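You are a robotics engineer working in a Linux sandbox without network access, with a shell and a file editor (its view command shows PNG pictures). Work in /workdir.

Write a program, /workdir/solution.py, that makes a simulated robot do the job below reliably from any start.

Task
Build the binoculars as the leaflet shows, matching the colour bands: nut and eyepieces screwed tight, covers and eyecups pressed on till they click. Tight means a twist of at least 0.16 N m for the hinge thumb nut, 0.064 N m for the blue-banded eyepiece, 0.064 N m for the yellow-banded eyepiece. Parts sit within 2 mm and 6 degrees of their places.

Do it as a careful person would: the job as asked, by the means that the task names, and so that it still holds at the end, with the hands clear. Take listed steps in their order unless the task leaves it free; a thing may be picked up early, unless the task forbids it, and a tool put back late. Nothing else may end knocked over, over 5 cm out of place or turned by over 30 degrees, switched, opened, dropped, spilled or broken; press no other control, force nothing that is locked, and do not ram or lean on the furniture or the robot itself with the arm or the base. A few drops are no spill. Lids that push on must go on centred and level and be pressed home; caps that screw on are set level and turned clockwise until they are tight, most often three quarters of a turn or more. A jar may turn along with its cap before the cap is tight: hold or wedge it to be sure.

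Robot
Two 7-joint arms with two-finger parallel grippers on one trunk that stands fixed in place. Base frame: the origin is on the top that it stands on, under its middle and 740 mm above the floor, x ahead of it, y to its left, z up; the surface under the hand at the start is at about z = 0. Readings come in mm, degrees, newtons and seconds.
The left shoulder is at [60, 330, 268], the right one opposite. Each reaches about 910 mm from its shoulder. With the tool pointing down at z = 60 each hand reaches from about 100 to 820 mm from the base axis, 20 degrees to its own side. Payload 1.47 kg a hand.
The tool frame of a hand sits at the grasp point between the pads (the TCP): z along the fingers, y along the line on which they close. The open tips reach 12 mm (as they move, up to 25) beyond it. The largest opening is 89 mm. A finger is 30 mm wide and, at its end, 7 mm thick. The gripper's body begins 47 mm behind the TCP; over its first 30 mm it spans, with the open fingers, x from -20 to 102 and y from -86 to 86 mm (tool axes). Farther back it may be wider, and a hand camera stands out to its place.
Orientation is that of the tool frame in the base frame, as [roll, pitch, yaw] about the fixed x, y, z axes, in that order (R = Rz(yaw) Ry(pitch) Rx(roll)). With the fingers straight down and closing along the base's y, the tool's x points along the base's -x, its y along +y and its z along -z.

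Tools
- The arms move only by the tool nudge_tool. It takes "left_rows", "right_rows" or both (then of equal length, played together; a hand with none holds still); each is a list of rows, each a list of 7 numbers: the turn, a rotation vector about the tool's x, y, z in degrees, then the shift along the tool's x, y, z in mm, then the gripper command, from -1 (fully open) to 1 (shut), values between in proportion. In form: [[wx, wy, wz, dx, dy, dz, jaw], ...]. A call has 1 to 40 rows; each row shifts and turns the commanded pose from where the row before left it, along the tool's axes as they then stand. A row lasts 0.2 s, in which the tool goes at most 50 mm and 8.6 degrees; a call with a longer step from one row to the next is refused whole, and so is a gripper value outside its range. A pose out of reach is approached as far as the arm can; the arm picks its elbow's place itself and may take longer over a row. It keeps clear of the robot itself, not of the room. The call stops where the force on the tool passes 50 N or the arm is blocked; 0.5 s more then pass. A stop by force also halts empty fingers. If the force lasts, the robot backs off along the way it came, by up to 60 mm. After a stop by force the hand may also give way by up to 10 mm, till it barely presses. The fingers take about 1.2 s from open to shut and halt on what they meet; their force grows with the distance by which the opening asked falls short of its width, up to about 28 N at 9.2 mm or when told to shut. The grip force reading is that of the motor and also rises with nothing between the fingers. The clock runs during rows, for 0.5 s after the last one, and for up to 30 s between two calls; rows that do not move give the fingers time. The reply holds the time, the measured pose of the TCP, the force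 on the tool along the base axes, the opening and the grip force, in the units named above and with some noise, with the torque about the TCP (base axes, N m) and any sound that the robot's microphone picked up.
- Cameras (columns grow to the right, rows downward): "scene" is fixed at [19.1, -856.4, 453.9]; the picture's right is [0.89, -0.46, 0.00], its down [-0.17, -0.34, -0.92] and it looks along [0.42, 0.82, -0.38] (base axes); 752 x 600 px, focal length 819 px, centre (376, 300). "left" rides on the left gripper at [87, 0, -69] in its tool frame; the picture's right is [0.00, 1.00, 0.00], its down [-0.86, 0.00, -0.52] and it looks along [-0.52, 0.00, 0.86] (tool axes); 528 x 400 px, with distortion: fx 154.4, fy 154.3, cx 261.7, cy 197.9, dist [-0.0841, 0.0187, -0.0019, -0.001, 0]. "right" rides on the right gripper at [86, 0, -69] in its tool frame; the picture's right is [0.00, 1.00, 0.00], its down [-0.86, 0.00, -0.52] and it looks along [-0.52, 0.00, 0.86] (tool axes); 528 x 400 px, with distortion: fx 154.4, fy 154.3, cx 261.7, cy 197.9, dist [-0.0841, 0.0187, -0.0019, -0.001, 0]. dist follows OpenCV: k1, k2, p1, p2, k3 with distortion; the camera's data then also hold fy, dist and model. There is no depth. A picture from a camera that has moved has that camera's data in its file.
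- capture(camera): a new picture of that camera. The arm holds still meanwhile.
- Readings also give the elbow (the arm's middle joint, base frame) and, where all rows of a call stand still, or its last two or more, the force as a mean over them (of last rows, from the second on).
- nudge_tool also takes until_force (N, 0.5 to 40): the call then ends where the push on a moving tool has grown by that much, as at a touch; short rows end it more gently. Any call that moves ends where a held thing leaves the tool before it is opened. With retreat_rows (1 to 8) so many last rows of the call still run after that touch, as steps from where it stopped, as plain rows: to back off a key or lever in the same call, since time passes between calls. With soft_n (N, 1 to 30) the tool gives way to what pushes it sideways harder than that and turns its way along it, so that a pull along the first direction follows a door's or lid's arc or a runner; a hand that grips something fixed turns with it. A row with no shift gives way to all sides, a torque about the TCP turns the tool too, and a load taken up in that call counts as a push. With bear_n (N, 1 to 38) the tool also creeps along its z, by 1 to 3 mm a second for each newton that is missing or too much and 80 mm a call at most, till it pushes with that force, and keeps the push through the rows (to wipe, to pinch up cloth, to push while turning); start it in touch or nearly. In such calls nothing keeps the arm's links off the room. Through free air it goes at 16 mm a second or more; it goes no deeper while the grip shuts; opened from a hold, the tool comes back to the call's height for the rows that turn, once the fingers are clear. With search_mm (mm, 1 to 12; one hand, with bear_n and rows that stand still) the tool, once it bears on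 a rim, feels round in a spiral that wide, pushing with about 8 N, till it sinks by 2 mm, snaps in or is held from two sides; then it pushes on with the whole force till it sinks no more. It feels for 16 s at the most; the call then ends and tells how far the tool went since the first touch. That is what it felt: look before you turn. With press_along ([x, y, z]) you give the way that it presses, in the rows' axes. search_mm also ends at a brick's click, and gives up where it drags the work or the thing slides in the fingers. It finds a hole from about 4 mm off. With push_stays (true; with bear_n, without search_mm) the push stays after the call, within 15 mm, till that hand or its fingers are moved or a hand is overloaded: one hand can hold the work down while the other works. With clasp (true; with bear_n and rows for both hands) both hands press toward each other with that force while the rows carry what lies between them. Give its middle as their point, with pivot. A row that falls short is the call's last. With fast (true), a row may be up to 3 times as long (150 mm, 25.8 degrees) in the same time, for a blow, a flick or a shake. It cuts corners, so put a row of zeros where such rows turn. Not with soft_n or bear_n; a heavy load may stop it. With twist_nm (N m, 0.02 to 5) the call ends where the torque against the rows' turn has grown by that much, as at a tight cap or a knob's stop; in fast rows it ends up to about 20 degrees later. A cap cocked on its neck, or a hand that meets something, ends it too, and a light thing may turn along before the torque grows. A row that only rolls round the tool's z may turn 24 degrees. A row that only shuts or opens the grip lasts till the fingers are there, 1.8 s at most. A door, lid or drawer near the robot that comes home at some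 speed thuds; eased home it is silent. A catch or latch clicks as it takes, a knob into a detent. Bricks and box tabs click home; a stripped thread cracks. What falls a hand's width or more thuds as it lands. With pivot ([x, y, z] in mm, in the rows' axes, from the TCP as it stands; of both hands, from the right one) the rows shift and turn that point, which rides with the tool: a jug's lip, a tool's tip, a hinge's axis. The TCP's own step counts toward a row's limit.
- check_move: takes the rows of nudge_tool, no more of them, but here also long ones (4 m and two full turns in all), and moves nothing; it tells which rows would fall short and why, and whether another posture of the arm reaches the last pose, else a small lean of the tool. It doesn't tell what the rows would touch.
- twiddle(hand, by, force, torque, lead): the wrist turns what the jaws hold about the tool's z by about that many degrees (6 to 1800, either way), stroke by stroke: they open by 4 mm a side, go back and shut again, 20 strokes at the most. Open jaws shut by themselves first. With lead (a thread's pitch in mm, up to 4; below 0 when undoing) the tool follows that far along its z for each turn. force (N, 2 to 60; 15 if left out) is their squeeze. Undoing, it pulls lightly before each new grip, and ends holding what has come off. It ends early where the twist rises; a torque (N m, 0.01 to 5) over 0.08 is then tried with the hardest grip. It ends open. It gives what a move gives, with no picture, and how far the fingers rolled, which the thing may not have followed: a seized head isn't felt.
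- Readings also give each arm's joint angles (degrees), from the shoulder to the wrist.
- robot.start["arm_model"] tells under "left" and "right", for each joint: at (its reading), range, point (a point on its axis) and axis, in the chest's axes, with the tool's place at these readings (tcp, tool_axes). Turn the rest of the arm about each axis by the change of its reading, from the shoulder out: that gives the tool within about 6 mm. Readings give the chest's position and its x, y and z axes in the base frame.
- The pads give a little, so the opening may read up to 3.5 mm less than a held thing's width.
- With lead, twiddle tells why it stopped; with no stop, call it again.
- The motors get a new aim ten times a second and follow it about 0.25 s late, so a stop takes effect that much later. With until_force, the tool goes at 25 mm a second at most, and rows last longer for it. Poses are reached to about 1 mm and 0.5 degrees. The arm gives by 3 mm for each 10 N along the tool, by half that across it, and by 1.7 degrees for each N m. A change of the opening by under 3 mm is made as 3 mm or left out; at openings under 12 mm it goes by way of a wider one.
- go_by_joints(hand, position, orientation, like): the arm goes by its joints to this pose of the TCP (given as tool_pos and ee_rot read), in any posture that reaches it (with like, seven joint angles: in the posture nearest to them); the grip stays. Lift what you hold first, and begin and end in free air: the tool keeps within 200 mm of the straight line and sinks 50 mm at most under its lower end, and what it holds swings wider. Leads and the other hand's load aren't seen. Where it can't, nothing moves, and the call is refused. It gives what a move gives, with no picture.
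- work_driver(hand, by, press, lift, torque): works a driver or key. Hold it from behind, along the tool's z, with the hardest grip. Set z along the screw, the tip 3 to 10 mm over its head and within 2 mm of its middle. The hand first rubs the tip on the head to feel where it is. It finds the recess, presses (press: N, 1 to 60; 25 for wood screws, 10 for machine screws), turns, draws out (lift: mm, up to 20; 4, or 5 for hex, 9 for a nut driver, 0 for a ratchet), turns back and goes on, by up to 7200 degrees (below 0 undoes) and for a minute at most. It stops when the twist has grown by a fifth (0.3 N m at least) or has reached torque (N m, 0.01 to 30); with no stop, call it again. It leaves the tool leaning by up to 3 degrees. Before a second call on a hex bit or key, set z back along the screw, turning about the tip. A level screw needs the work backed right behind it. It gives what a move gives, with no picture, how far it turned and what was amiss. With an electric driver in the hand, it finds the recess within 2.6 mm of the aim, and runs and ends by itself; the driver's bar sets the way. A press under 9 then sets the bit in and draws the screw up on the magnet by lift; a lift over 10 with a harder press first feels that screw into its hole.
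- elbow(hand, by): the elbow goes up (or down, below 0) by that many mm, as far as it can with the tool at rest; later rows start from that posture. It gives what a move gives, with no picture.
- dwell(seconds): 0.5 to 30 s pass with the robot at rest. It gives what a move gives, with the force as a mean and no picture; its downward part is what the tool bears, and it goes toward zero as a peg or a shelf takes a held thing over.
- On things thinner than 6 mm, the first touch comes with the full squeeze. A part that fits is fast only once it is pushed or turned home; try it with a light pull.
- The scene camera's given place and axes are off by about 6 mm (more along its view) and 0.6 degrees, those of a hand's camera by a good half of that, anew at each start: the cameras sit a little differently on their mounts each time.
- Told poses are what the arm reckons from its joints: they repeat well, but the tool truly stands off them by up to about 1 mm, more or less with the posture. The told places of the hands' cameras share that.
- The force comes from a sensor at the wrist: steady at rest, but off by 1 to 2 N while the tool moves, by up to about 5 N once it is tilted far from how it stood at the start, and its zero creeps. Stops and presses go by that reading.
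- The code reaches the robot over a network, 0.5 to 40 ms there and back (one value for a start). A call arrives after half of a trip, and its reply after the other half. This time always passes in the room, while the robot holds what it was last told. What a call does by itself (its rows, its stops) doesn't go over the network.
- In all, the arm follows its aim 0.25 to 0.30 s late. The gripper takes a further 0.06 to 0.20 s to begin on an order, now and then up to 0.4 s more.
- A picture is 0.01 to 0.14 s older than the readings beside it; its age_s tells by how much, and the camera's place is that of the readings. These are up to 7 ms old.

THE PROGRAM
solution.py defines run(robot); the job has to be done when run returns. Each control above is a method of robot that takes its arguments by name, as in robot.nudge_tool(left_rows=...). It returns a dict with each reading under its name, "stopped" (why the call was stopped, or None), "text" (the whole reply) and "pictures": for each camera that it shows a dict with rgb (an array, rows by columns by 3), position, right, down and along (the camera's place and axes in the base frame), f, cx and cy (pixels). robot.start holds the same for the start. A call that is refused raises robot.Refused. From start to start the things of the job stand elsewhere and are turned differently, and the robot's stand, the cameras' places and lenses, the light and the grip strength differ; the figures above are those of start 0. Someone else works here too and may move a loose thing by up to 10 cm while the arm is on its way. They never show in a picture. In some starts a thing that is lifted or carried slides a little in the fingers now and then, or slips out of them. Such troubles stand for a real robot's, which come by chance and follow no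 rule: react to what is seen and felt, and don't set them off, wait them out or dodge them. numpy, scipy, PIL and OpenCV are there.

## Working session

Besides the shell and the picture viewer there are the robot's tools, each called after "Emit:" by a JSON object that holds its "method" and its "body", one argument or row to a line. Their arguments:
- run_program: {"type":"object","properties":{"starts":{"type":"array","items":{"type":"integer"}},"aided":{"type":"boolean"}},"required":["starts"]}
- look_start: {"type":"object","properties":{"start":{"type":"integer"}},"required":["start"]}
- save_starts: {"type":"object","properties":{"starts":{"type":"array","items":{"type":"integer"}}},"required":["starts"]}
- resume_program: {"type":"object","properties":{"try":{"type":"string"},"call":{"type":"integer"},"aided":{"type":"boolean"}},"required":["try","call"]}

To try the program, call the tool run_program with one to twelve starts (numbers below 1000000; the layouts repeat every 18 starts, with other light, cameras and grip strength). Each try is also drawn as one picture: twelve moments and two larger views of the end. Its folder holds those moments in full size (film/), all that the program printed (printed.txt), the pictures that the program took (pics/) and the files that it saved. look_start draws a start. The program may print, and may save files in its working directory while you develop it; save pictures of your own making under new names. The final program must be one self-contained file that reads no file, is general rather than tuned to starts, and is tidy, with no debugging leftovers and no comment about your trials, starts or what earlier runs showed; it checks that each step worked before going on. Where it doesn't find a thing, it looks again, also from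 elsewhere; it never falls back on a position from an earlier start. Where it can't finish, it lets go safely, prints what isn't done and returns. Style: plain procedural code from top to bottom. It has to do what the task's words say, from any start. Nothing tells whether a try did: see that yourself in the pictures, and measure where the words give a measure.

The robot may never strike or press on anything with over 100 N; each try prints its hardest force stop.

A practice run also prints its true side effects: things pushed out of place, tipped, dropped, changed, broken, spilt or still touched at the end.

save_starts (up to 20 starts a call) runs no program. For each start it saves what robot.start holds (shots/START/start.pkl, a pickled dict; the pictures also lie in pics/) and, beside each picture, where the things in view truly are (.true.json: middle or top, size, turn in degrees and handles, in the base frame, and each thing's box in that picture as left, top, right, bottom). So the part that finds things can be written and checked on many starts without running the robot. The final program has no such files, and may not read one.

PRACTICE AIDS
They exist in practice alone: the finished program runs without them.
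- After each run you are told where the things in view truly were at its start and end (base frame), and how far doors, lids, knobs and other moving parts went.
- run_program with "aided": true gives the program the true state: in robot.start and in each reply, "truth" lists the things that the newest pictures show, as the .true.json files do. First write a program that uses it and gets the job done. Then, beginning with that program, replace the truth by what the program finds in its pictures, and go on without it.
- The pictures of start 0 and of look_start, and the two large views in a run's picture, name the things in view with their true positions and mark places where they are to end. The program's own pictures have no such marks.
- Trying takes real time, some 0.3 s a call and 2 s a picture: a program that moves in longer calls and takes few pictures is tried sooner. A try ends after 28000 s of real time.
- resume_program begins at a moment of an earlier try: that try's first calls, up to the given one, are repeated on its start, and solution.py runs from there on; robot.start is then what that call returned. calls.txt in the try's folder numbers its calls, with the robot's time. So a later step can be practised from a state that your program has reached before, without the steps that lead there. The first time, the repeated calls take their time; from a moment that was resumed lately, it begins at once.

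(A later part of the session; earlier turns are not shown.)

```bash
cd /workdir && cat src/f_mount.py src/g_plan.py
```

```text
# ---------------------------------------------------------------- measuring a camera's mount and the body

def straight(start, end, count, flip=1):
    """Points along an edge, each with the edge's direction, which tells its dark side from its bright one."""
    points = np.linspace(start, end, count)
    return np.stack([points, np.tile(flip * unit(points[-1] - points[0]), (count, 1))])


def body_edges():
    """The edges of the bare body round its hinge pin: the two lenses and the two decks."""
    lens = circle(7.7, 0)
    edges = [np.stack([lens + [9.1, 57.6 * side, 83], unit(np.cross(UP, lens))]) for side in (1, -1)]
    for side in (1, -1):
        edges += [straight([30.3, 24 * side, 51.5], [30.3, 40 * side, 51.5], 6, side),
                  straight([-30.3, 62 * side, 51.5], [-30.3, 24 * side, 51.5], 10, side)]
        edges += [straight([a * side, 17 * side, 51.5], [b * side, 17 * side, 51.5], 4) for a, b in ((-23, -16), (16, 23))]
    return np.concatenate(edges, axis=1)


def finger_edges(gap):
    edges = []
    for side in (1, -1):
        y = side * (gap / 2 + 0.77)
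        edges += [straight([-15.7, y, -13.3], [-15.7, y, 5.7], 10, -side), straight([-10.7, y, 11.7], [8.9, y, 11.7], 12, -side),
                  straight([13.9, y + 1.5 * side, 11.7], [13.9, y + 6.1 * side, 11.7], 6, -side),
                  straight([13.9, y + 7.6 * side, 7.7], [13.9, y + 7.6 * side, 1.7], 6, -side)]
    return np.concatenate(edges, axis=1)


def known_edges(view, guess):
    """Where the fingers or the body and its plate are by a guess: mount error, body place and turn, plate shift."""
    aim(view, guess[:6])
    if view.get("of_fingers"):
        points, ways = finger_edges(view["gap"]) @ view["axes"].T
        return points + view["position"], ways
    plate = [straight([x + guess[10], y, 8], [x + guess[10], -y, 8], 16) for x, y in ((44.85, 60), (-42.85, -60))]
    points, ways = np.concatenate([body_edges() @ about("z", guess[9]).T] + plate, axis=1)
    return points + guess[6:9], ways


def edge_hits(view, guess, reach):
    """Where the view shows each known edge, looking so many pixels to either side, and which of them are clear."""
    points, ways = known_edges(view, guess)
    spots, across = project(view, points), normals(view, points, points + 0.1 * ways)
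    steps = np.arange(-reach - 2, reach + 2.01, 0.1)
    profile = pixels_at(view["rgb"], spots[:, None] + steps[:, None] * across[:, None], cv2.INTER_CUBIC)[..., :2].mean(-1)
    slope = gaussian_filter1d(profile, 7, axis=1, order=1)[:, 20:-20] * 10
    peak = slope.argmax(1)
    clear = (slope.max(1) > 3) & (peak > 0) & (peak < slope.shape[1] - 1) & (spots[:, 1] > 10)
    return spots + steps[20 + peak][:, None] * across, across, clear


def edge_misses(guess, views, hits):
    misses = [(dot(project(view, known_edges(view, guess)[0]) - spots, across) + guess[11])[clear] * (1.5 if view.get("of_fingers") else 1)
              for view, (spots, across, clear) in zip(views, hits)]
    return np.concatenate(misses + [guess * [0.05, 0.05, 0.02, 0.5, 0.5, 0.5, 0, 0, 0.3, 0, 0.3, 0.5]])


def rough_mount_error(fingers):
    """The shift of the camera that lays the fingers' edges on the picture best."""
    points, ways = known_edges(fingers, np.zeros(12))
    across, grey = normals(fingers, points, points + 0.1 * ways), cv2.GaussianBlur(fingers["rgb"].mean(2), (0, 0), 1)
    shifts = np.mgrid[-7:8, -7:8, -16:17:2].reshape(3, -1).T
    spots = project(fingers, points - (shifts @ fingers["frame"])[:, None])
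    return shifts[np.minimum(pixels_at(grey, spots + 1.5 * across) - pixels_at(grey, spots - 1.5 * across), 40).mean(1).argmax()]


def fit_mount(hand, body_views, other_views):
    """Finds how the camera sits on the hand and where this arm reckons the body; tells whether all edges agree."""
    still = np.median([view["rgb"] for view in body_views + other_views if view["hand"] == hand], axis=0)
    fingers = dict(body_views[0], rgb=np.float32(still), of_fingers=True)
    views = body_views + [fingers]
    guess = np.r_[rough_mount_error(fingers), 0, 0, 0, state["body"], 0, 0, 0]
    for reach in (7, 4, 1.5, 1.5):
        hits = [edge_hits(view, guess, min(reach, 2) if view is fingers else reach) for view in views]
        result = least_squares(edge_misses, guess, args=(views, hits), loss="soft_l1", f_scale=0.3, max_nfev=8)
        guess = result.x
    state["mount_error"][hand], state["pin"][hand] = guess[:6], (guess[6:9], guess[9])
    return np.sum(abs(result.fun) < 0.5) > 350


# ---------------------------------------------------------------- choosing grips, spots and ways

# How high above a part's foot the finger tips take it for fitting.
TIP_HEIGHT = {"collar": 1.5, "red ring": 1.5, "nut": 2.5, "mounted prism": 10.5, "bare prism": 7, "dioptre ring": 1.5,
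              "eyecup": 4, "blue cover": 21, "yellow cover": 21, "blue eyepiece": 22, "yellow eyepiece": 22}
PICK_TILT, STAND_TILT = -30, 60
SPARE_GAP = 12
BODY_BLOCKS = ((PLATE, 9.5), ((-32, 32, -78, 78), 60), ((-25, 25, -71, 71), 71), ((-4, 23, -72, 72), 88), (7, PIN_TOP))


def height_map(without=None):
    """How high things stand on each cell of the table."""
    layers = [state["furniture"]] + [top * (outside(shape, MAP - state["body"]) < 0.5) for shape, top in BODY_BLOCKS]
    layers += [(part["place"][2] + extent(part)[2]) * (footprint(part, MAP) < 1)
               for part in state["parts"] + state["fitted"] if part is not without]
    return np.float32(np.max(layers, axis=0))


def widened(heights, by):
    return cv2.dilate(heights, cv2.getStructuringElement(cv2.MORPH_ELLIPSE, (2 * int(by / MAP_STEP) + 1,) * 2))


@functools.cache
def hand_points(width, gap):
    """Points that outline a hand whose fingers move between two openings."""
    tip, half = tip_reach(width), gap / 2
    blocks = [corners(-16, 14.5, width / 2, half + 9, tip - 14, tip, 4), corners(-17, 17, half, half + 19, tip - 50, tip - 14, 9),
              corners(-18, 18, half, half + 36, tip - 64, tip - 46, 10), corners(-18, 18, 40, 60 + 0.36 * gap, -95, tip - 62, 14),
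              corners(-24, 24, 0, 58, -150, -45, 18), corners(24, 106, 0, 21, -120, -54, 20),
              corners(-74, -24, 0, 22, -140, -86, 22), corners(-48, 48, 0, 48, -300, -140, 30)]
    return np.vstack(blocks + [block * [1, -1, 1] for block in blocks])


def clearance(points, position, axes, heights):
    """How far the lowest of some points on the tool stands above what lies under it."""
    world = position + points @ axes.T
    cells = np.clip(np.round((world[:, :2] - MAP[0, 0, :2]) / MAP_STEP).astype(int), 0, np.array(heights.shape) - 1)
    return (world[:, 2] - heights[cells[:, 0], cells[:, 1]]).min()


def way_over(hand, position, axes, points, without=None):
    """The lowest way that clears everything and ends over the given pose."""
    heights = np.maximum(widened(height_map(without), 12), 48)
    for level in np.arange(80, TRAVEL_Z + 1, 20):
        poses = swing(hand, position, axes, level)
        if all(clearance(points, *pose, heights) > 14 for pose in in_steps(poses[0], poses[1:], 15, 4)):
            break
    return poses


def surroundings(without):
    """Height maps with growing margins round everything but one part, the robot's own pillars included."""
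    heights = height_map(without)
    for at, radius in PILLARS:
        heights[outside(radius - 8, MAP - at) < 0] = 330
    return [widened(heights, margin) for margin in (0, 2, 6, 14)]


def pose_cost(hand, position, axes, points, maps):
    """Low for a tool pose with an easy arm and room to spare; inf where it would touch or can't be reached."""
    if clearance(points, position, axes, maps[0]) < 0.4:
        return np.inf
    strain = easy_posture(hand, position, axes)[1]
    cramped = sum(weight * (clearance(points, position, axes, heights) < 0.4) for weight, heights in zip((2, 0.8, 0.3), maps[1:]))
    return strain + cramped if strain < 1.6 else np.inf


def grip_on(part, turn, tilt, lean, tips, offset):
    """A grip turned from the part's heading, its lowest finger corner this high, set off toward its camera side."""
    heading = part["heading"] + turn
    axes = attitude(heading, tilt, lean)
    width = extent(part)[1 if is_round(part) or turn % 180 == 0 else 0]
    tip, outer = tip_reach(width), (width + SPARE_GAP) / 2 + 9
    depth = np.max(corners(-16, 14.5, -outer, outer, tip, tip) @ -axes[2])
    pad = axes @ [-8 * np.clip(tilt / 20, -1, 1), 0, tip - 6]
    return {"position": part["place"] + offset * toward(heading) - pad * [1, 1, 0] + (tips + depth) * UP, "axes": axes,
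            "width": width, "spec": (turn, tilt, lean, tips, offset)}


def grip_specs(part, purpose):
    """The grips that serve a purpose: to seat a part, to stand it up or only to move it."""
    kind, tall = part["kind"], extent(part)[2]
    turns = range(0, 360, 15) if is_round(part) else (0, 180) if kind == "bare prism" else (0, 90, 180, 270)
    if purpose == "stand":
        return [(0, PICK_TILT, 0, 13, -3) if "cover" in kind else (0, PICK_TILT, 0, 2.6, 9)]
    if purpose == "move":
        tips = (1.5, 10.5) if 14 <= tall < 30 else (1.5,) if tall < 14 else (15, 30) if tall > 40 else (12,)
        leans = (0, 12, -12, 20, -20, 28, -28) if "prism" in kind else (0, 12, -12)
        return list(itertools.product(turns[::1 + is_round(part)], (0, 15, -15, 30, -30, 45), leans, tips, (0, 7, -7)))
    if kind == "mounted prism":
        return list(itertools.product((90, 270), [0], [0], [TIP_HEIGHT[kind]], (6, -6)))
    return [(turn, 0, 0, TIP_HEIGHT[kind], 0) for turn in ((90, 270) if "cover" in kind else turns)]


def seat_attitudes(hand, kind, spec, seat):
    """Strain and axes, easiest first, of the attitudes in which a hand can fit a part that it holds so."""
    point = state["body"] + seat + 40 * UP
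    headings = (90, -90)
    if "cover" in kind:
        headings = [spec[0]]
    elif kind == "mounted prism":
        headings = [-90 * np.sign(spec[4] * seat[1])]
    elif kind in THREADS:
        headings = [bearing(point - shoulder(hand)) + ROLL_RANGE]
    strains = sorted((easy_posture(hand, point, attitude(heading))[1], heading) for heading in headings)
    return [(strain, attitude(heading + state["pin"][hand][1])) for strain, heading in strains if strain < 1.2]


def good_grips(part, purpose, seat, maps):
    """The grips that can be made on a part for a purpose, each with its cost."""
    grips = []
    for spec, hand in itertools.product(grip_specs(part, purpose), SIDE):
        grip = dict(grip_on(part, *spec), hand=hand, purpose=purpose, part=part)
        cost = pose_cost(hand, grip["position"], grip["axes"], hand_points(grip["width"], grip["width"] + SPARE_GAP), maps)
        if cost < np.inf and purpose == "seat":
            cost += min([strain for strain, _ in seat_attitudes(hand, part["kind"], spec, seat)], default=np.inf)
        if purpose == "move":
            cost += 2 + abs(spec[1]) / 40 + (spec[2] / 20) ** 2 + abs(spec[4]) / 20
        if cost < np.inf:
            grips.append(dict(grip, cost=cost + np.linalg.norm(grip["position"] - shoulder(hand)) / 1500))
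    return grips


def next_purpose(part):
    return "stand" if part["lying"] else "seat"


def grips_in_order(kind, seat):
    """All grips on the loose parts of a kind, best first; those that only move a part come in where others are poor."""
    parts = [(part, surroundings(part)) for part in state["parts"] if part["kind"] == kind]
    grips = [grip for part, maps in parts for grip in good_grips(part, next_purpose(part), seat, maps)]
    yield from sorted((grip for grip in grips if grip["cost"] < 2.2), key=lambda grip: grip["cost"])[:12]
    grips += [grip for part, maps in parts for grip in good_grips(part, "move", seat, maps)]
    yield from sorted((grip for grip in grips if grip["cost"] >= 2.2), key=lambda grip: grip["cost"])[:40]


def free_spots(grip, seat):
    """Yields tool poses that set a held part down where its next grip is easy, with the part as it then is."""
    hand, part, standing = grip["hand"], grip["part"], grip["purpose"] == "stand"
    maps, (origin, own_axes) = surroundings(part), grip["held"]
    room = cv2.distanceTransform(np.uint8(maps[0] == 0), cv2.DIST_L2, 5)[::10, ::10] * MAP_STEP
    places = MAP[::10, ::10]
    usable = (room > max(extent(part)[:2]) / 2 + 35) & (abs(places[..., 1] - state["body"][1]) < 460) & (places[..., 0] > 150)
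    radius = np.linalg.norm((places - shoulder(hand))[..., :2], axis=-1)
    effort = (abs(radius - (500 if standing else 400)) + np.linalg.norm(places - part["place"], axis=-1) / 3
              + 3 * np.maximum(110 - room, 0))
    points = hand_points(grip["width"], grip["width"] + SPARE_GAP)
    for place in places[usable][np.argsort(effort[usable])][:250]:
        for twist in (0, 30, -30, 60, -60, 90, -90, 130, -130):
            axes = attitude(bearing(place - shoulder(hand)) + twist, STAND_TILT if standing else grip["spec"][1])
            lying = part["lying"] and not standing
            there = dict(part, place=place, heading=bearing(axes @ own_axes[:, 2 * lying]), lying=lying)
            position = part_pose(there)[0] - axes @ origin
            if pose_cost(hand, position + UP, axes, points, maps) < 0.7:
                if any(grip["cost"] < 1.2 for grip in good_grips(there, next_purpose(there), seat, maps)):
                    yield position, axes, there
                    break
```

```bash
cd /workdir && cat src/h_take.py src/i_fit.py
```

```text
# ---------------------------------------------------------------- looking round

# Camera places over the left half of the table, and the hand's heading there; the right hand mirrors them.
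SURVEY = ((170, 150, 195), (240, 440, 240), (350, 280, 225), (400, 400, 350), (410, 120, 0), (290, 130, 20), (270, -20, 330))
BODY_VIEWS = ((90, 0, 200), (0, 25, 215), (270, 0, 200), (180, -25, 215))


def view_from(hand, eye, heading, level, rest=0):
    axes = attitude(heading)
    travel(hand, eye - axes @ CAMERA_ON_TOOL, axes, level, rest)
    return aim(take_view(hand))


def look_round(attempt):
    """Views of the whole table; each attempt looks from somewhat different places."""
    shift = 25 * toward(120 * attempt) * (attempt > 0) + (280 + 15 * (attempt % 2)) * UP
    views = []
    for hand in sorted(SIDE, key=lambda hand: abs(tool_pose(hand)[0][1])):
        park(OTHER[hand])
        set_gap(hand, FULL_GAP)
        for k, (x, y, heading) in enumerate(SURVEY):
            views.append(view_from(hand, shift + [x, y * SIDE[hand], 0], heading * SIDE[hand], 0 if k else TRAVEL_Z))
    return views


def calibrate(hand, views):
    park(OTHER[hand])
    for turn in (0, 20, -20):
        close = [view_from(hand, state["body"] + [0, y * SIDE[hand], z], (heading + turn) * SIDE[hand], 170 if k else TRAVEL_Z, rest=3)
                 for k, (heading, y, z) in enumerate(BODY_VIEWS)]
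        if fit_mount(hand, close, views):
            return True
    return False


def take_stock(views):
    """Lists the loose parts that are still needed and maps what else stands on the table."""
    maps = {height: top_map(views, height, tall_things()) for height in (LOW_MAP, HIGH_MAP)}
    wanted = [kind for kind, _, _ in STEPS[len(state["fitted"]):]]
    state["parts"] = [sharpen(part, views) for part in find_parts({height: maps[height][0] for height in maps}, wanted)]
    state["furniture"] = find_furniture(*maps[LOW_MAP])


def get_bearings():
    """Finds the stand, the leaflet and the parts, and lets each arm measure the body for itself."""
    for attempt in range(3):
        views = look_round(attempt)
        if find_stand_and_leaflet(views) and all(calibrate(hand, views) for hand in sorted(SIDE, key=lambda hand: abs(tool_pose(hand)[0][1]))):
            find_stand_and_leaflet(views)
            state["body"] = np.mean([place for place, _ in state["pin"].values()], axis=0) * [1, 1, 0]
            take_stock(views)
            return True
    return False


# ---------------------------------------------------------------- taking and putting down

def lower(hand, position, axes, step=4.0, force=4.0):
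    """Goes down gently; tells whether the hand met something on the way."""
    return follow(hand, [(position, axes)], step=step, until_force=force)


def lookout(grip):
    """The pose over a grip from which the camera sees the part steeply."""
    heading, tilt, _ = angles_of(grip["axes"])
    return grip["part"]["place"] + 130 * UP, attitude(heading, min(tilt, 0))


def choose_grip(kind, seat, tried):
    """The best grip that the arm can reach and that has not failed before."""
    for grip in grips_in_order(kind, seat):
        hand = grip["hand"]
        if tried.count((hand, grip["spec"])) < 2:
            park(OTHER[hand])
            way = way_over(hand, *lookout(grip), hand_points(grip["width"], FULL_GAP))
            if reachable(hand, way + [(grip["position"] + 60 * UP, grip["axes"]), (grip["position"], grip["axes"])]):
                return grip
    return None


def holds(grip):
    give = 14 if grip["part"]["kind"] == "eyecup" else 4.5
    return -give < reading(grip["hand"], "finger_gap") - grip["width"] < 2.5


def loaded_points(grip):
    length, width, height = SIZES[grip["part"]["kind"]]
    origin, axes = grip["held"]
    box = corners(-length / 2, length / 2, -width / 2, width / 2, 0, height, 12)
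    return np.vstack([hand_points(grip["width"], grip["width"]), origin + box @ axes.T])


def let_go(grip):
    """Opens the jaws and draws the hand back till its fingers are clear of the part."""
    hand = grip["hand"]
    set_gap(hand, grip["width"] + SPARE_GAP)
    nudge(hand, [[0, 0, 0, 0, 0, -step] for step in (3, 7, 15, 15, 15)])


def take(grip):
    """Looks at the part closely and grips it; tells whether it is in the hand. Notes how it sits there."""
    hand, part = grip["hand"], grip["part"]
    points = hand_points(grip["width"], grip["width"] + SPARE_GAP)
    set_gap(hand, grip["width"] + SPARE_GAP)
    way = way_over(hand, *lookout(grip), points)
    if follow(hand, way, rest=2) or not arrived(hand, *way[-1]):
        return False
    views = [aim(take_view(hand))]
    part.update(measure(part, views, 10, 12))
    grip.update(grip_on(part, *grip["spec"]))
    if part["support"] < 0.2:
        return False
    hover = max(extent(part)[2] - grip["spec"][3], 0) + 18
    follow(hand, way_over(hand, grip["position"], grip["axes"], points))
    if lower(hand, grip["position"] + hover * UP, grip["axes"], step=10):
        return False
    views.append(aim(take_view(hand)))
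    part.update(measure(part, views, 2.5, 4))
    grip.update(grip_on(part, *grip["spec"]))
    settle(hand, grip["position"] + (hover - 10) * UP, grip["axes"])
    if part["support"] < 0.2 or (lower(hand, grip["position"], grip["axes"], step=3) and not arrived(hand, grip["position"], grip["axes"])):
        return False
    set_gap(hand, grip["width"] - 5 if part["kind"] == "eyecup" else 0)
    if not holds(grip):
        let_go(grip)
        return False
    grip["held"] = seat_in_hand(grip)
    return True


def seat_in_hand(grip):
    """Origin and axes of a freshly gripped part in the tool's frame: the jaws have centred and squared it."""
    part, (position, axes) = grip["part"], tool_pose(grip["hand"])
    if grip["spec"][2]:
        upright = grip_on(part, *grip["spec"][:2], 0, *grip["spec"][3:])
        position, axes = upright["position"] + abs(grip["spec"][2]) / 3 * UP, upright["axes"]
    heading = angles_of(axes)[0]
    place = part["place"] + toward(heading + 90) * (toward(heading + 90) @ (position - part["place"]))
    origin, own_axes = part_pose(dict(part, place=place, heading=heading - grip["spec"][0]))
    aim(take_view(grip["hand"]))
    return axes.T @ (origin + state["pin"][grip["hand"]][0][2] * UP - position), axes.T @ own_axes


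def carry_over(grip, position, axes):
    """Carries the held part till it hangs over a pose; tells whether it got there."""
    hand = grip["hand"]
    way = way_over(hand, position, axes, loaded_points(grip), grip["part"])
    if tool_pose(hand)[0][2] < way[0][0][2] - 25 and rise(hand, 12):
        return False
    return not follow(hand, way, rest=2) and arrived(hand, *way[-1]) and holds(grip)


def put_down(grip, seat):
    """Sets the held part down on a free spot; tells whether it now stands where the list of parts says."""
    hand, part = grip["hand"], grip["part"]
    for position, axes, there in itertools.islice(free_spots(grip, seat), 20):
        if not reachable(hand, way_over(hand, position, axes, loaded_points(grip), part) + [(position, axes)]):
            continue
        if carry_over(grip, position, axes) and not lower(hand, position + 9 * UP, axes):
            aim(take_view(hand))
            lower(hand, position - 8 * UP, axes, step=1, force=2.5)
            let_go(grip)
            part.update(there)
            return True
        if not holds(grip):
            return False
    return False


# ---------------------------------------------------------------- fitting the parts

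# In the leaflet's order: the kind, where its foot comes to rest by the hinge pin, and the height at which it enters.
STEPS = [("collar", (0, 0, 72), 105), ("red ring", (0, 0, 86), 105), ("nut", (0, 0, 103.3), 105),
         ("mounted prism", (-1.2, 35.8, 63), 89), ("mounted prism", (-1.2, -35.8, 63), 89),
         ("bare prism", (9, 45.8, 83), 88), ("bare prism", (9, -45.8, 83), 88),
         ("blue cover", (0, 46, 59.2), 104), ("yellow cover", (0, -46, 59.2), 104),
         ("blue eyepiece", (-11, 36, 123), 129), ("yellow eyepiece", (-11, -36, 123), 129),
         ("dioptre ring", (-11, 36, 129), 146), ("dioptre ring", (-11, -36, 129), 146),
         ("eyecup", (-11, 36, 141), 146), ("eyecup", (-11, -36, 141), 146)]
SEARCH = [np.zeros(3)] + [radius * toward(angle) for radius, count in ((0.9, 6), (1.8, 10)) for angle in np.arange(count) * 360 / count]


def seat_point(hand, seat):
    place, turn = state["pin"][hand]
    return place + about("z", turn) @ seat


def feel_in(grip, position, axes, depth):
    """Lowers the held part into its seat; where it catches on a rim, lifts it a little and tries beside."""
    hand, height = grip["hand"], depth + 3
    if lower(hand, position + height * UP, axes):
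        return False
    slack = 3 if "cover" in grip["part"]["kind"] else 1.8
    for offset in SEARCH:
        settle(hand, position + offset + height * UP, axes)
        touched = lower(hand, position + offset - 4 * UP, axes, step=1, force=2.5)
        height = tool_pose(hand)[0][2] - position[2]
        if not holds(grip) or height < slack:
            return touched and holds(grip)
        height += 2.5
        rise(hand, 3)
    return False


def twist_on(hand, zero):
    return reading(hand, "moment")[2] - zero


def screw_tight(grip, zero):
    """Turns the held part clockwise stroke by stroke till it takes the twist that its thread needs."""
    hand, (lead, travel_in, step, twist) = grip["hand"], THREADS[grip["part"]["kind"]]
    position = tool_pose(hand)[0]
    lowest = position[2] - travel_in
    for _ in range(24):
        room = reading(hand, "joint angles")[6] * SIDE[hand] + ROLL_RANGE
        if room < 30:
            position[2] = max(tool_pose(hand)[0][2], lowest)
            set_gap(hand, grip["width"] + 9)
            nudge(hand, [[0, 0, -(2 * ROLL_RANGE - room) / 13, 0, 0, 0]] * 13)
            settle(hand, position, attitude(angles_of(tool_pose(hand)[1])[0]))
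            zero = reading(hand, "moment")[2]
            set_gap(hand, 0)
            if not holds(grip):
                return False
        elif nudge(hand, [[0, 0, step, 0, 0, lead * step / 360]] * min(int(room / step), 40), twist_nm=twist / 3):
            for _ in range(10):
                if twist_on(hand, zero) >= twist:
                    return True
                nudge(hand, [[0, 0, 2, 0, 0, 0]])
    return False


def push(hand, force):
    """Pushes straight down in stages, up to a force; tells whether a click was heard."""
    start = reading(hand, "wrist_force")
    for _ in range(12):
        load = reading(hand, "wrist_force") - start
        if load[2] > force:
            break
        shift = tool_pose(hand)[1].T @ np.r_[np.clip(load[:2] / 12, -0.6, 0.6), -min(2.0, (force + 2 - load[2]) / 3.3)]
        nudge(hand, [np.r_[0, 0, 0, shift / 2]] * 2)
        if "snap" in state["reply"]["text"]:
            return True
    return False


def touch_top(hand, point, headings, gap):
    """Rests the finger tips on the top of a fitted part; gives how much higher than the point that is."""
    position = point + tip_reach(gap) * UP
    axes = attitude(min(headings, key=lambda heading: easy_posture(hand, position, attitude(heading))[1]
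                        + abs(wrap(heading - angles_of(tool_pose(hand)[1])[0])) / 360))
    travel(hand, position + 25 * UP, axes, level=body_top() + 50)
    set_gap(hand, gap)
    settle(hand, position + 20 * UP, axes)
    if not lower(hand, position + 4 * UP, axes, step=2):
        lower(hand, position - 4 * UP, axes, step=1, force=2.5)
    return tool_pose(hand)[0][2] - position[2]


def fasten(grip, seat, zero):
    """Screws or presses a seated part home as its kind needs, and leaves it; tells whether that worked."""
    hand, kind = grip["hand"], grip["part"]["kind"]
    if kind in THREADS:
        tight = screw_tight(grip, zero)
        let_go(grip)
        top = seat_point(hand, seat) + (SIZES[kind][2] - THREADS[kind][1]) * UP
        return tight and touch_top(hand, top, range(0, 360, 30), 14) < 2.5
    if "cover" not in kind and kind != "eyecup":
        let_go(grip)
        return True
    clicked = "snap" in state["reply"]["text"] or push(hand, 18 if "cover" in kind else 6)
    let_go(grip)
    if not clicked:
        side = np.sign(seat[1])
        height, headings, gap = (54, (41 * side, 221 * side), 37) if "cover" in kind else (18, (90, -90), 24)
        touch_top(hand, seat_point(hand, seat) + height * UP, headings, gap)
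        clicked = push(hand, 38)
        rise(hand, 45)
    return clicked


def fit_held(grip, seat, entry):
    """Brings the held part to its seat and fastens it there; tells whether that worked."""
    hand = grip["hand"]
    axes = seat_attitudes(hand, grip["part"]["kind"], grip["spec"], seat)[0][1]
    position = seat_point(hand, seat) - axes @ grip["held"][0]
    if not carry_over(grip, position, axes):
        return False
    aim(take_view(hand))
    zero = reading(hand, "moment")[2]
    return feel_in(grip, position, axes, entry - seat[2]) and fasten(grip, seat, zero)


def do_step(kind, seat, entry):
    """Fits a part of this kind, moving it or standing it up first where needed; tells whether it is in place."""
    tried, looks = [], 0
    for _ in range(10):
        grip = choose_grip(kind, seat, tried)
        if grip and take(grip):
            if grip["purpose"] == "seat" and fit_held(grip, seat, entry):
                state["parts"] = [part for part in state["parts"] if part is not grip["part"]]
                sunk = THREADS[kind][1] if kind in THREADS else 0
                state["fitted"].append({"kind": kind, "place": state["body"] + seat - sunk * UP, "lying": False,
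                                        "heading": 90 * (kind == "bare prism")})
                return True
            if holds(grip) and put_down(grip, seat):
                continue
        if grip:
            tried.append((grip["hand"], grip["spec"]))
        looks += 1
        if looks > 3:
            break
        take_stock(look_round(looks))
    return False


def run(robot):
    state.update(robot=robot, reply=robot.start, jaw=dict.fromkeys(SIDE, -1.0), pin={}, parts=[], fitted=[],
                 mount_error={hand: np.zeros(6) for hand in SIDE})
    state["mount"] = {hand: nominal_mount(hand) for hand in SIDE}
    if get_bearings():
        for kind, seat, entry in STEPS:
            if not do_step(kind, np.array(seat, float), entry):
                break
    for hand in SIDE:
        park(hand)
    missing = [kind for kind, _, _ in STEPS[len(state["fitted"]):]]
    print("Not fitted: " + ", ".join(missing) if missing else "The binoculars are built.")
```

```bash
cd /workdir && cat tools/dev.py tools/lg.sh tools/vw.py tools/db.py tools/slides.py; nproc; ls runs | tail -20
```

```text
# ---- development hooks
import pickle, sys, time, traceback
np.set_printoptions(precision=1, suppress=True, linewidth=200)
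LOG = open('log.txt', 'w', buffering=1); KEPT = []; CALLS = [0]
def note(*a): print(*a, file=LOG)
def slim(o):
    if isinstance(o, dict): return {k: (v.astype(np.uint8) if k == 'rgb' else slim(v)) for k, v in o.items() if k != 'slopes'}
    if isinstance(o, (list, tuple)): return [slim(v) for v in o]
    return o.copy() if isinstance(o, np.ndarray) else o
def brief(o):
    if isinstance(o, dict) and 'spec' in o: return f"<{o['hand']} {o['purpose']} {o['part']['kind']} {o['part']['place'][:2]} {o['part']['heading']:.0f} spec{np.array(o['spec'])} c{o['cost']:.1f}" + (f" held{o['held'][0]}" if 'held' in o else '') + '>'
    if isinstance(o, dict) and 'kind' in o: return f"<{o['kind']} {o['place'][:2]} {o['heading']:.0f} fit{o.get('fit',0):.2f} sup{o.get('support',0):.2f}{' lying' if o['lying'] else ''}>"
    if isinstance(o, np.ndarray): return str(o) if o.size < 4 else str(np.array(angles_of(o))) if o.shape == (3, 3) else '..'
    if isinstance(o, list): return f'[{len(o)}]'
    if isinstance(o, tuple): return '(' + ' '.join(map(brief, o)) + ')'
    if isinstance(o, float): return f'{o:.2f}'
    return str(o)[:40]
_command = command
def command(name, **k):
    r = _command(name, **k); CALLS[0] += 1; state['last'] = r
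    if name == 'capture':
        T = r.get('truth') or []
        for t in T: state.setdefault('truth', {})[t['name'] + str(round(t['centre'][0] / 30)) + str(round(t['centre'][1] / 30))] = t
        return r
    h = k.get('hand') or ('left' if 'left_rows' in k else 'right')
    if name == 'check_move':
        if h + ' hand would fall short' in r: note('      SHORT', h, str(r[h + ' hand would fall short'])[:200])
        return r
    rows = k.get(h + '_rows', []); snd = [l[:80] for l in r['text'].split('\n') if l.startswith('heard')]
    note(f"      {CALLS[0]} {r['clock']:.0f}s {h[0]} {name[:5]}{len(rows)}", *[f'{a[:5]}={v:.2f}' for a, v in k.items() if isinstance(v, (int, float))], np.array(r[h + '_tool_pos']), np.array(angles_of(tool_pose(h)[1])), 'F', np.array(r[h + '_wrist_force']), 'M', r[h + '_moment'], 'gap', r[h + '_finger_gap'], ('STOP ' + r['stopped'][:70]) if r['stopped'] else '', *snd)
    return r
_take_view = take_view
def take_view(hand):
    v = _take_view(hand); f = sys._getframe(1); grip = f.f_locals.get('grip')
    v['tag'] = f.f_code.co_name; v['truth'] = state['last'].get('truth'); v['call'] = CALLS[0]; v['step'] = len(state['fitted'])
    k = slim(v); k['grip'] = slim(grip); k['pin'] = slim(state['pin']); k['parts'] = slim(state['parts'])
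    if hand in state['pin']: aim(k)
    pickle.dump(k, open(f'view{CALLS[0]:04d}.pkl', 'wb'))
    if grip and v['truth']:
        near = min(v['truth'], key=lambda t: np.linalg.norm(np.array(t['centre']) - (tool_pose(hand)[0] + 15 * tool_pose(hand)[1][:, 2] if 'held' in grip else grip['part']['place'])))
        note('     truth', v['tag'], near['name'], near['centre'], near['yaw'], near['tilt'], 'in tool', (np.array(near['centre']) - tool_pose(hand)[0]) @ tool_pose(hand)[1])
    return v
def traced(name):
    f = globals()[name]
    def g(*a, **k):
        t = time.process_time(); r = f(*a, **k)
        note(f"@{CALLS[0]} {state['reply']['clock']:.0f}s", name, *map(brief, a), '->', brief(r), f'cpu{time.process_time()-t:.0f}')
        if name == 'take_stock': note(*['\n   ' + brief(p) for p in state['parts']])
        if name == 'calibrate': note('   ', state['mount_error'][a[0]], state['pin'][a[0]])
        if name in ('do_step', 'get_bearings', 'put_down'): pickle.dump(slim({k: v for k, v in state.items() if k not in ('robot', 'reply', 'last')}), open(f'state{CALLS[0]:04d}.pk', 'wb'))
        return r
    globals()[name] = g
for _n in 'calibrate take_stock get_bearings choose_grip take put_down feel_in screw_tight push touch_top fasten fit_held do_step check_hold'.split():
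    if _n in globals(): traced(_n)
_measure = measure
def measure(part, views, *a):
    r = _measure(part, views, *a)
    if sys._getframe(1).f_code.co_name == 'take': note('     measured', brief(r))
    return r
_run = run
def run(robot):
    try:
        if RESUME:
            state.update(pickle.load(open(RESUME, 'rb')), robot=robot, reply=robot.start); CALLS[0] = int(RESUME[-7:-3])
            for kind, seat, entry in STEPS[len(state['fitted']):LAST]:
                if not do_step(kind, np.array(seat, float), entry): print('FAILED', kind); break
        else:
            del STEPS[99:]; _run(robot)
    except Exception:
        note(traceback.format_exc()); print(traceback.format_exc()[-600:])
#!/bin/bash
# lg.sh run from to  (call numbers)
awk -v a=$2 -v b=$3 '{n=$1; sub("@","",n)} n ~ /^[0-9]+$/ {c=n+0} c>=a && c<=b' /workdir/runs/$1/log.txt | sed -E 's/ +/ /g; s/\[ /[/g; s/\. /.0 /g; s/-0\.0( |\])/0\1/g; s/nudge/n/; s/until=([0-9.]+)0/u\1/' | cut -c1-${4:-175}
from db import *; import cv2
s=lib()
def views(pat,tags=None,kind=''):
    for f in sorted(glob.glob(f'/workdir/runs/{pat}/view*.pkl')):
        idx=f.rsplit('/',1)[0]+'/index.pk'
        if idx not in IDX:
            try: IDX[idx]=pickle.load(open(idx,'rb'))
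            except Exception:
                IDX[idx]={}
                for g in glob.glob(idx[:-8]+'view*.pkl'):
                    v=pickle.load(open(g,'rb')); IDX[idx][g]=(v['tag'],v['grip']['part']['kind'] if v['grip'] else '')
                pickle.dump(IDX[idx],open(idx,'wb'))
        t,k=IDX[idx][f]
        if (tags is None or t in tags) and kind in k:
            v=big(pickle.load(open(f,'rb'))); v['name']=f.split('/')[-2].split('start')[1]+':'+f[-8:-4]; yield v
IDX={}
def true_of(v):
    g=v['grip']; k=g['part']['kind']; ref=v['position']+15*v['axes'][:,2] if v['tag']!='take' else g['part']['place']
    T=[t for t in v['truth'] or [] if AB.get(t['name'])==k]
    return min(T,key=lambda t:np.linalg.norm(t['centre']-ref)) if T else None
def believed(v):
    g=v['grip']
    if 'held' in g: return v['position']+v['axes']@g['held'][0],v['axes']@g['held'][1]
    return s.part_pose(g['part'])
def crop(v,poses,kind,half=36,Z=5,cols=((0,255,0),(255,0,0),(0,120,255)),text=''):
    c=s.project(v,poses[0][0]+poses[0][1][:,2]*s.SIZES[kind][2]/2).round().astype(int); im=cv2.copyMakeBorder(u8(v['rgb']*150/np.median(v['rgb'][20:200,150:380])),100,100,100,100,0)[c[1]+100-half:c[1]+100+half,c[0]+100-half:c[0]+100+half]
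    im=cv2.resize(im,None,fx=Z,fy=Z,interpolation=cv2.INTER_CUBIC)
    for (o,a),col in zip(poses,cols):
        if col:
            for p in (s.project(v,s.outline(v,kind,o,a)[0])-c+half+.5)*Z-.5: cv2.circle(im,tuple(p.round().astype(int).tolist()),1,col,-1)
    cv2.putText(im,v['name']+' '+text,(2,12),0,.42,(255,255,0),1); return im
import sys,glob,pickle,numpy as np; sys.path.insert(0,'/workdir/tools')
from layouts import truth
from mont import mont
np.set_printoptions(precision=2,suppress=True,linewidth=170)
AB={'hinge collar':'collar','red hinge ring':'red ring','mounted prism':'mounted prism','bare prism':'bare prism','dioptre ring':'dioptre ring','hinge thumb nut':'nut','blue-banded prism cover':'blue cover','yellow-banded prism cover':'yellow cover','blue-banded eyepiece':'blue eyepiece','yellow-banded eyepiece':'yellow eyepiece','rubber eyecup':'eyecup'}
BODY=np.array([(316,-50),(316,0),(316,-50),(316,50),(316,-50),(316,-100),(266,0),(216,0),(216,100),(316,-50),(316,-50),(266,-50),(316,150),(316,50),(316,50),(266,50),(266,100),(316,50)],float)
LEAF={1:(601,58,-90),2:(608,-139,-85),3:(636,-15,-94),4:(614,-25,-94),5:(616,-149,-91),7:(520,-66,-96),8:(506,33,-93),9:(639,-17,-91),10:(635,-120,-92),11:(584,-75,-94),12:(629,182,-86),14:(620,36,-87),15:(577,111,-84),16:(585,97,-94)}
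def conv(t):
    k=AB[t['name']]; return (k,t['centre'][0],t['centre'][1],t['yaw']+(-22 if 'cover' in k else 180 if 'eyepiece' in k else 0))
TRUTH=[[conv(t) for t in truth(s) if t['name'] in AB] for s in range(18)]
TRUTH[11].append(('bare prism',48,103,39))
def big(o):
    if isinstance(o,dict): return {k:(v.astype(np.float32) if k=='rgb' else big(v)) for k,v in o.items()}
    if isinstance(o,list): return [big(v) for v in o]
    return o
def data(L): return big(pickle.load(open(glob.glob(f'/workdir/runs/01[78]_start{108+L}/data.pkl')[0],'rb')))
def lib(*names):
    import types; m=types.ModuleType('s'); src=''.join(open(f).read() for f in sorted(glob.glob('/workdir/src/*.py')) if not names or f.split('/')[-1][0] in names); open('/tmp/lib_s.py','w').write(src); exec(compile(src,'/tmp/lib_s.py','exec'),m.__dict__); return m
def u8(a): return np.clip(a,0,255).astype(np.uint8)
import sys,glob,re,numpy as np
for d in sorted(glob.glob(f'/workdir/runs/{sys.argv[1]}_*')):
    print('==',d[-12:]); last=None; call=0
    for l in open(d+'/log.txt'):
        m=re.match(r'\s+(\d+) (\d+)s',l)
        if m: call=int(m[1])
        if 'left the tool' in l: print('  OUT',call,l[12:60].strip(),last and last[0],re.findall(r'STOP(.*)',l)[0][:20],re.findall('heard.*',l))
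        m=re.match(r'\s+truth (\S+) (.*?) \[(.*?)\] (\S+) (\S+) in tool \[(.*)\]',l)
        if m:
            v=np.array(m[6].split(),float)
            if m[1]=='seat_in_hand': last=(m[2],v,m[5])
            elif m[1]!='take' and last and (np.linalg.norm(v-last[1])>1.6 or (m[1]=='fit_held' and int(m[5])>1)): print('  slide',call,m[1],m[2][:22],np.round(v-last[1],1),'tilt',last[2],m[5],'' if m[2]==last[0] else '(other)')
2
018_start123
018_start124
018_start125
019_start1
020_start1
021_start1
022_start1
023_start1
024_start1
025_start1
026_start1
027_start1
028_start1
029_start0
029_start1
029_start2
029_start4
029_start5
029_start6
030_start0
```

View /workdir/start0/pics/000_scene.png

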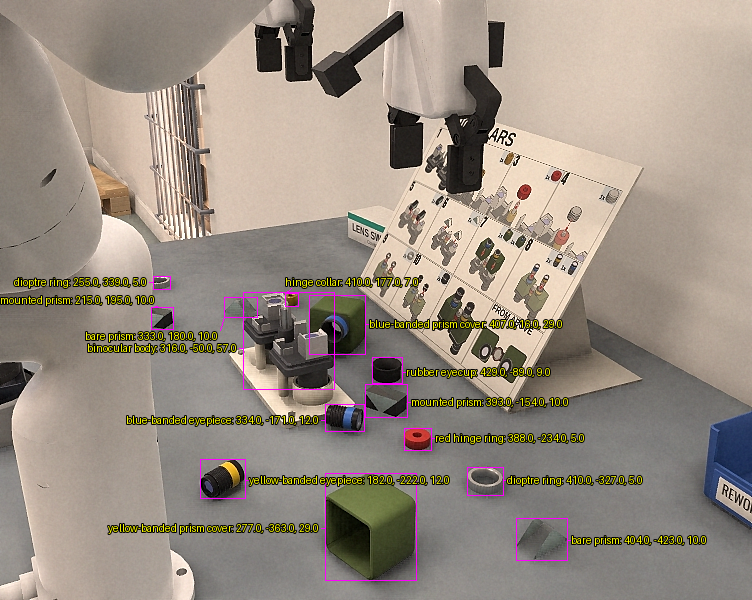

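```bash
cd /workdir && for r in 0 1 2 4 5 6; do echo == $r; grep -E '^@.*(do_step)' runs/029_start$r/log.txt | sed -E 's/ +/ /g' | cut -c1-90; done; ls v | head -50; cat tools/mont.py
```

```text
== 0
@78 171s do_step collar [ 0. 0. 72.] 105 -> True cpu1
@120 227s do_step red ring [ 0. 0. 86.] 105 -> True cpu1
@217 403s do_step nut [ 0. 0. 103.3] 105 -> True cpu1
@301 564s do_step mounted prism [-1.2 35.8 63. ] 89 -> True cpu19
@328 603s do_step mounted prism [ -1.2 -35.8 63. ] 89 -> True cpu1
@361 644s do_step bare prism [ 9. 45.8 83. ] 88 -> True cpu1
@453 744s do_step bare prism [ 9. -45.8 83. ] 88 -> True cpu1
@544 883s do_step blue cover [ 0. 46. 59.2] 104 -> True cpu3
@593 956s do_step yellow cover [ 0. -46. 59.2] 104 -> True cpu2
@697 1102s do_step blue eyepiece [-11. 36. 123.] 129 -> True cpu2
@925 1386s do_step yellow eyepiece [-11. -36. 123.] 129 -> False cpu12
== 1
@73 167s do_step collar [ 0. 0. 72.] 105 -> True cpu1
@95 197s do_step red ring [ 0. 0. 86.] 105 -> True cpu1
@182 356s do_step nut [ 0. 0. 103.3] 105 -> True cpu1
@209 400s do_step mounted prism [-1.2 35.8 63. ] 89 -> True cpu1
@239 442s do_step mounted prism [ -1.2 -35.8 63. ] 89 -> True cpu1
@263 478s do_step bare prism [ 9. 45.8 83. ] 88 -> True cpu1
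@285 504s do_step bare prism [ 9. -45.8 83. ] 88 -> True cpu1
@563 950s do_step blue cover [ 0. 46. 59.2] 104 -> False cpu37
== 2
@73 167s do_step collar [ 0. 0. 72.] 105 -> True cpu1
@96 204s do_step red ring [ 0. 0. 86.] 105 -> True cpu1
@181 360s do_step nut [ 0. 0. 103.3] 105 -> True cpu1
@203 392s do_step mounted prism [-1.2 35.8 63. ] 89 -> True cpu1
@317 575s do_step mounted prism [ -1.2 -35.8 63. ] 89 -> True cpu17
@550 950s do_step bare prism [ 9. 45.8 83. ] 88 -> True cpu42
@702 1248s do_step bare prism [ 9. -45.8 83. ] 88 -> False cpu41
== 4
@74 163s do_step collar [ 0. 0. 72.] 105 -> True cpu1
@98 201s do_step red ring [ 0. 0. 86.] 105 -> True cpu1
@263 538s do_step nut [ 0. 0. 103.3] 105 -> True cpu31
@285 573s do_step mounted prism [-1.2 35.8 63. ] 89 -> True cpu1
@335 658s do_step mounted prism [ -1.2 -35.8 63. ] 89 -> True cpu3
@512 853s do_step bare prism [ 9. 45.8 83. ] 88 -> True cpu2
@579 930s do_step bare prism [ 9. -45.8 83. ] 88 -> True cpu2
@647 1036s do_step blue cover [ 0. 46. 59.2] 104 -> True cpu3
@697 1109s do_step yellow cover [ 0. -46. 59.2] 104 -> True cpu2
@864 1335s do_step blue eyepiece [-11. 36. 123.] 129 -> True cpu8
@1093 1653s do_step yellow eyepiece [-11. -36. 123.] 129 -> False cpu17
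== 5
@76 172s do_step collar [ 0. 0. 72.] 105 -> True cpu1
@98 201s do_step red ring [ 0. 0. 86.] 105 -> True cpu1
@188 363s do_step nut [ 0. 0. 103.3] 105 -> True cpu1
@215 409s do_step mounted prism [-1.2 35.8 63. ] 89 -> True cpu1
@235 438s do_step mounted prism [ -1.2 -35.8 63. ] 89 -> True cpu1
@265 474s do_step bare prism [ 9. 45.8 83. ] 88 -> True cpu1
@328 546s do_step bare prism [ 9. -45.8 83. ] 88 -> True cpu2
@397 641s do_step blue cover [ 0. 46. 59.2] 104 -> True cpu2
@479 754s do_step yellow cover [ 0. -46. 59.2] 104 -> True cpu4
@688 1028s do_step blue eyepiece [-11. 36. 123.] 129 -> True cpu5
@923 1321s do_step yellow eyepiece [-11. -36. 123.] 129 -> False cpu11
== 6
@73 166s do_step collar [ 0. 0. 72.] 105 -> True cpu1
@97 203s do_step red ring [ 0. 0. 86.] 105 -> True cpu1
@184 359s do_step nut [ 0. 0. 103.3] 105 -> True cpu1
@208 393s do_step mounted prism [-1.2 35.8 63. ] 89 -> True cpu1
@352 566s do_step mounted prism [ -1.2 -35.8 63. ] 89 -> True cpu2
@371 593s do_step bare prism [ 9. 45.8 83. ] 88 -> True cpu1
@615 890s do_step bare prism [ 9. -45.8 83. ] 88 -> True cpu3
@969 1314s do_step blue cover [ 0. 46. 59.2] 104 -> True cpu57
@1738 2269s do_step yellow cover [ 0. -46. 59.2] 104 -> False cpu33
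a.png
b.png
cal.pkl
cal3.pkl
found.pkl
found2.pkl
maps.pkl
maps2.pkl
maps46.pkl
import sys
from PIL import Image, ImageDraw
def mont(files,cols,scale=1.0,crop=None,out='/workdir/v/a.png',rot=False):
    ims=[]
    for f in files:
        im=(Image.open(f) if isinstance(f,str) else Image.fromarray(f)).convert('RGB')
        if crop: im=im.crop(crop)
        if rot: im=im.rotate(180)
        if scale!=1: im=im.resize((int(im.width*scale),int(im.height*scale)),Image.BICUBIC)
        if isinstance(f,str): ImageDraw.Draw(im).text((3,3),f.split('/')[-1],fill=(255,255,0))
        ims.append(im)
    w=max(i.width for i in ims);h=max(i.height for i in ims)
    W=Image.new('RGB',(w*cols,h*((len(ims)+cols-1)//cols)))
    for i,im in enumerate(ims): W.paste(im,(i%cols*w,i//cols*h))
    W.save(out)
if __name__=='__main__':
    a=sys.argv
    mont(a[4:],int(a[1]),float(a[2]),None if a[3]=='-' else tuple(map(int,a[3].split(','))))
```

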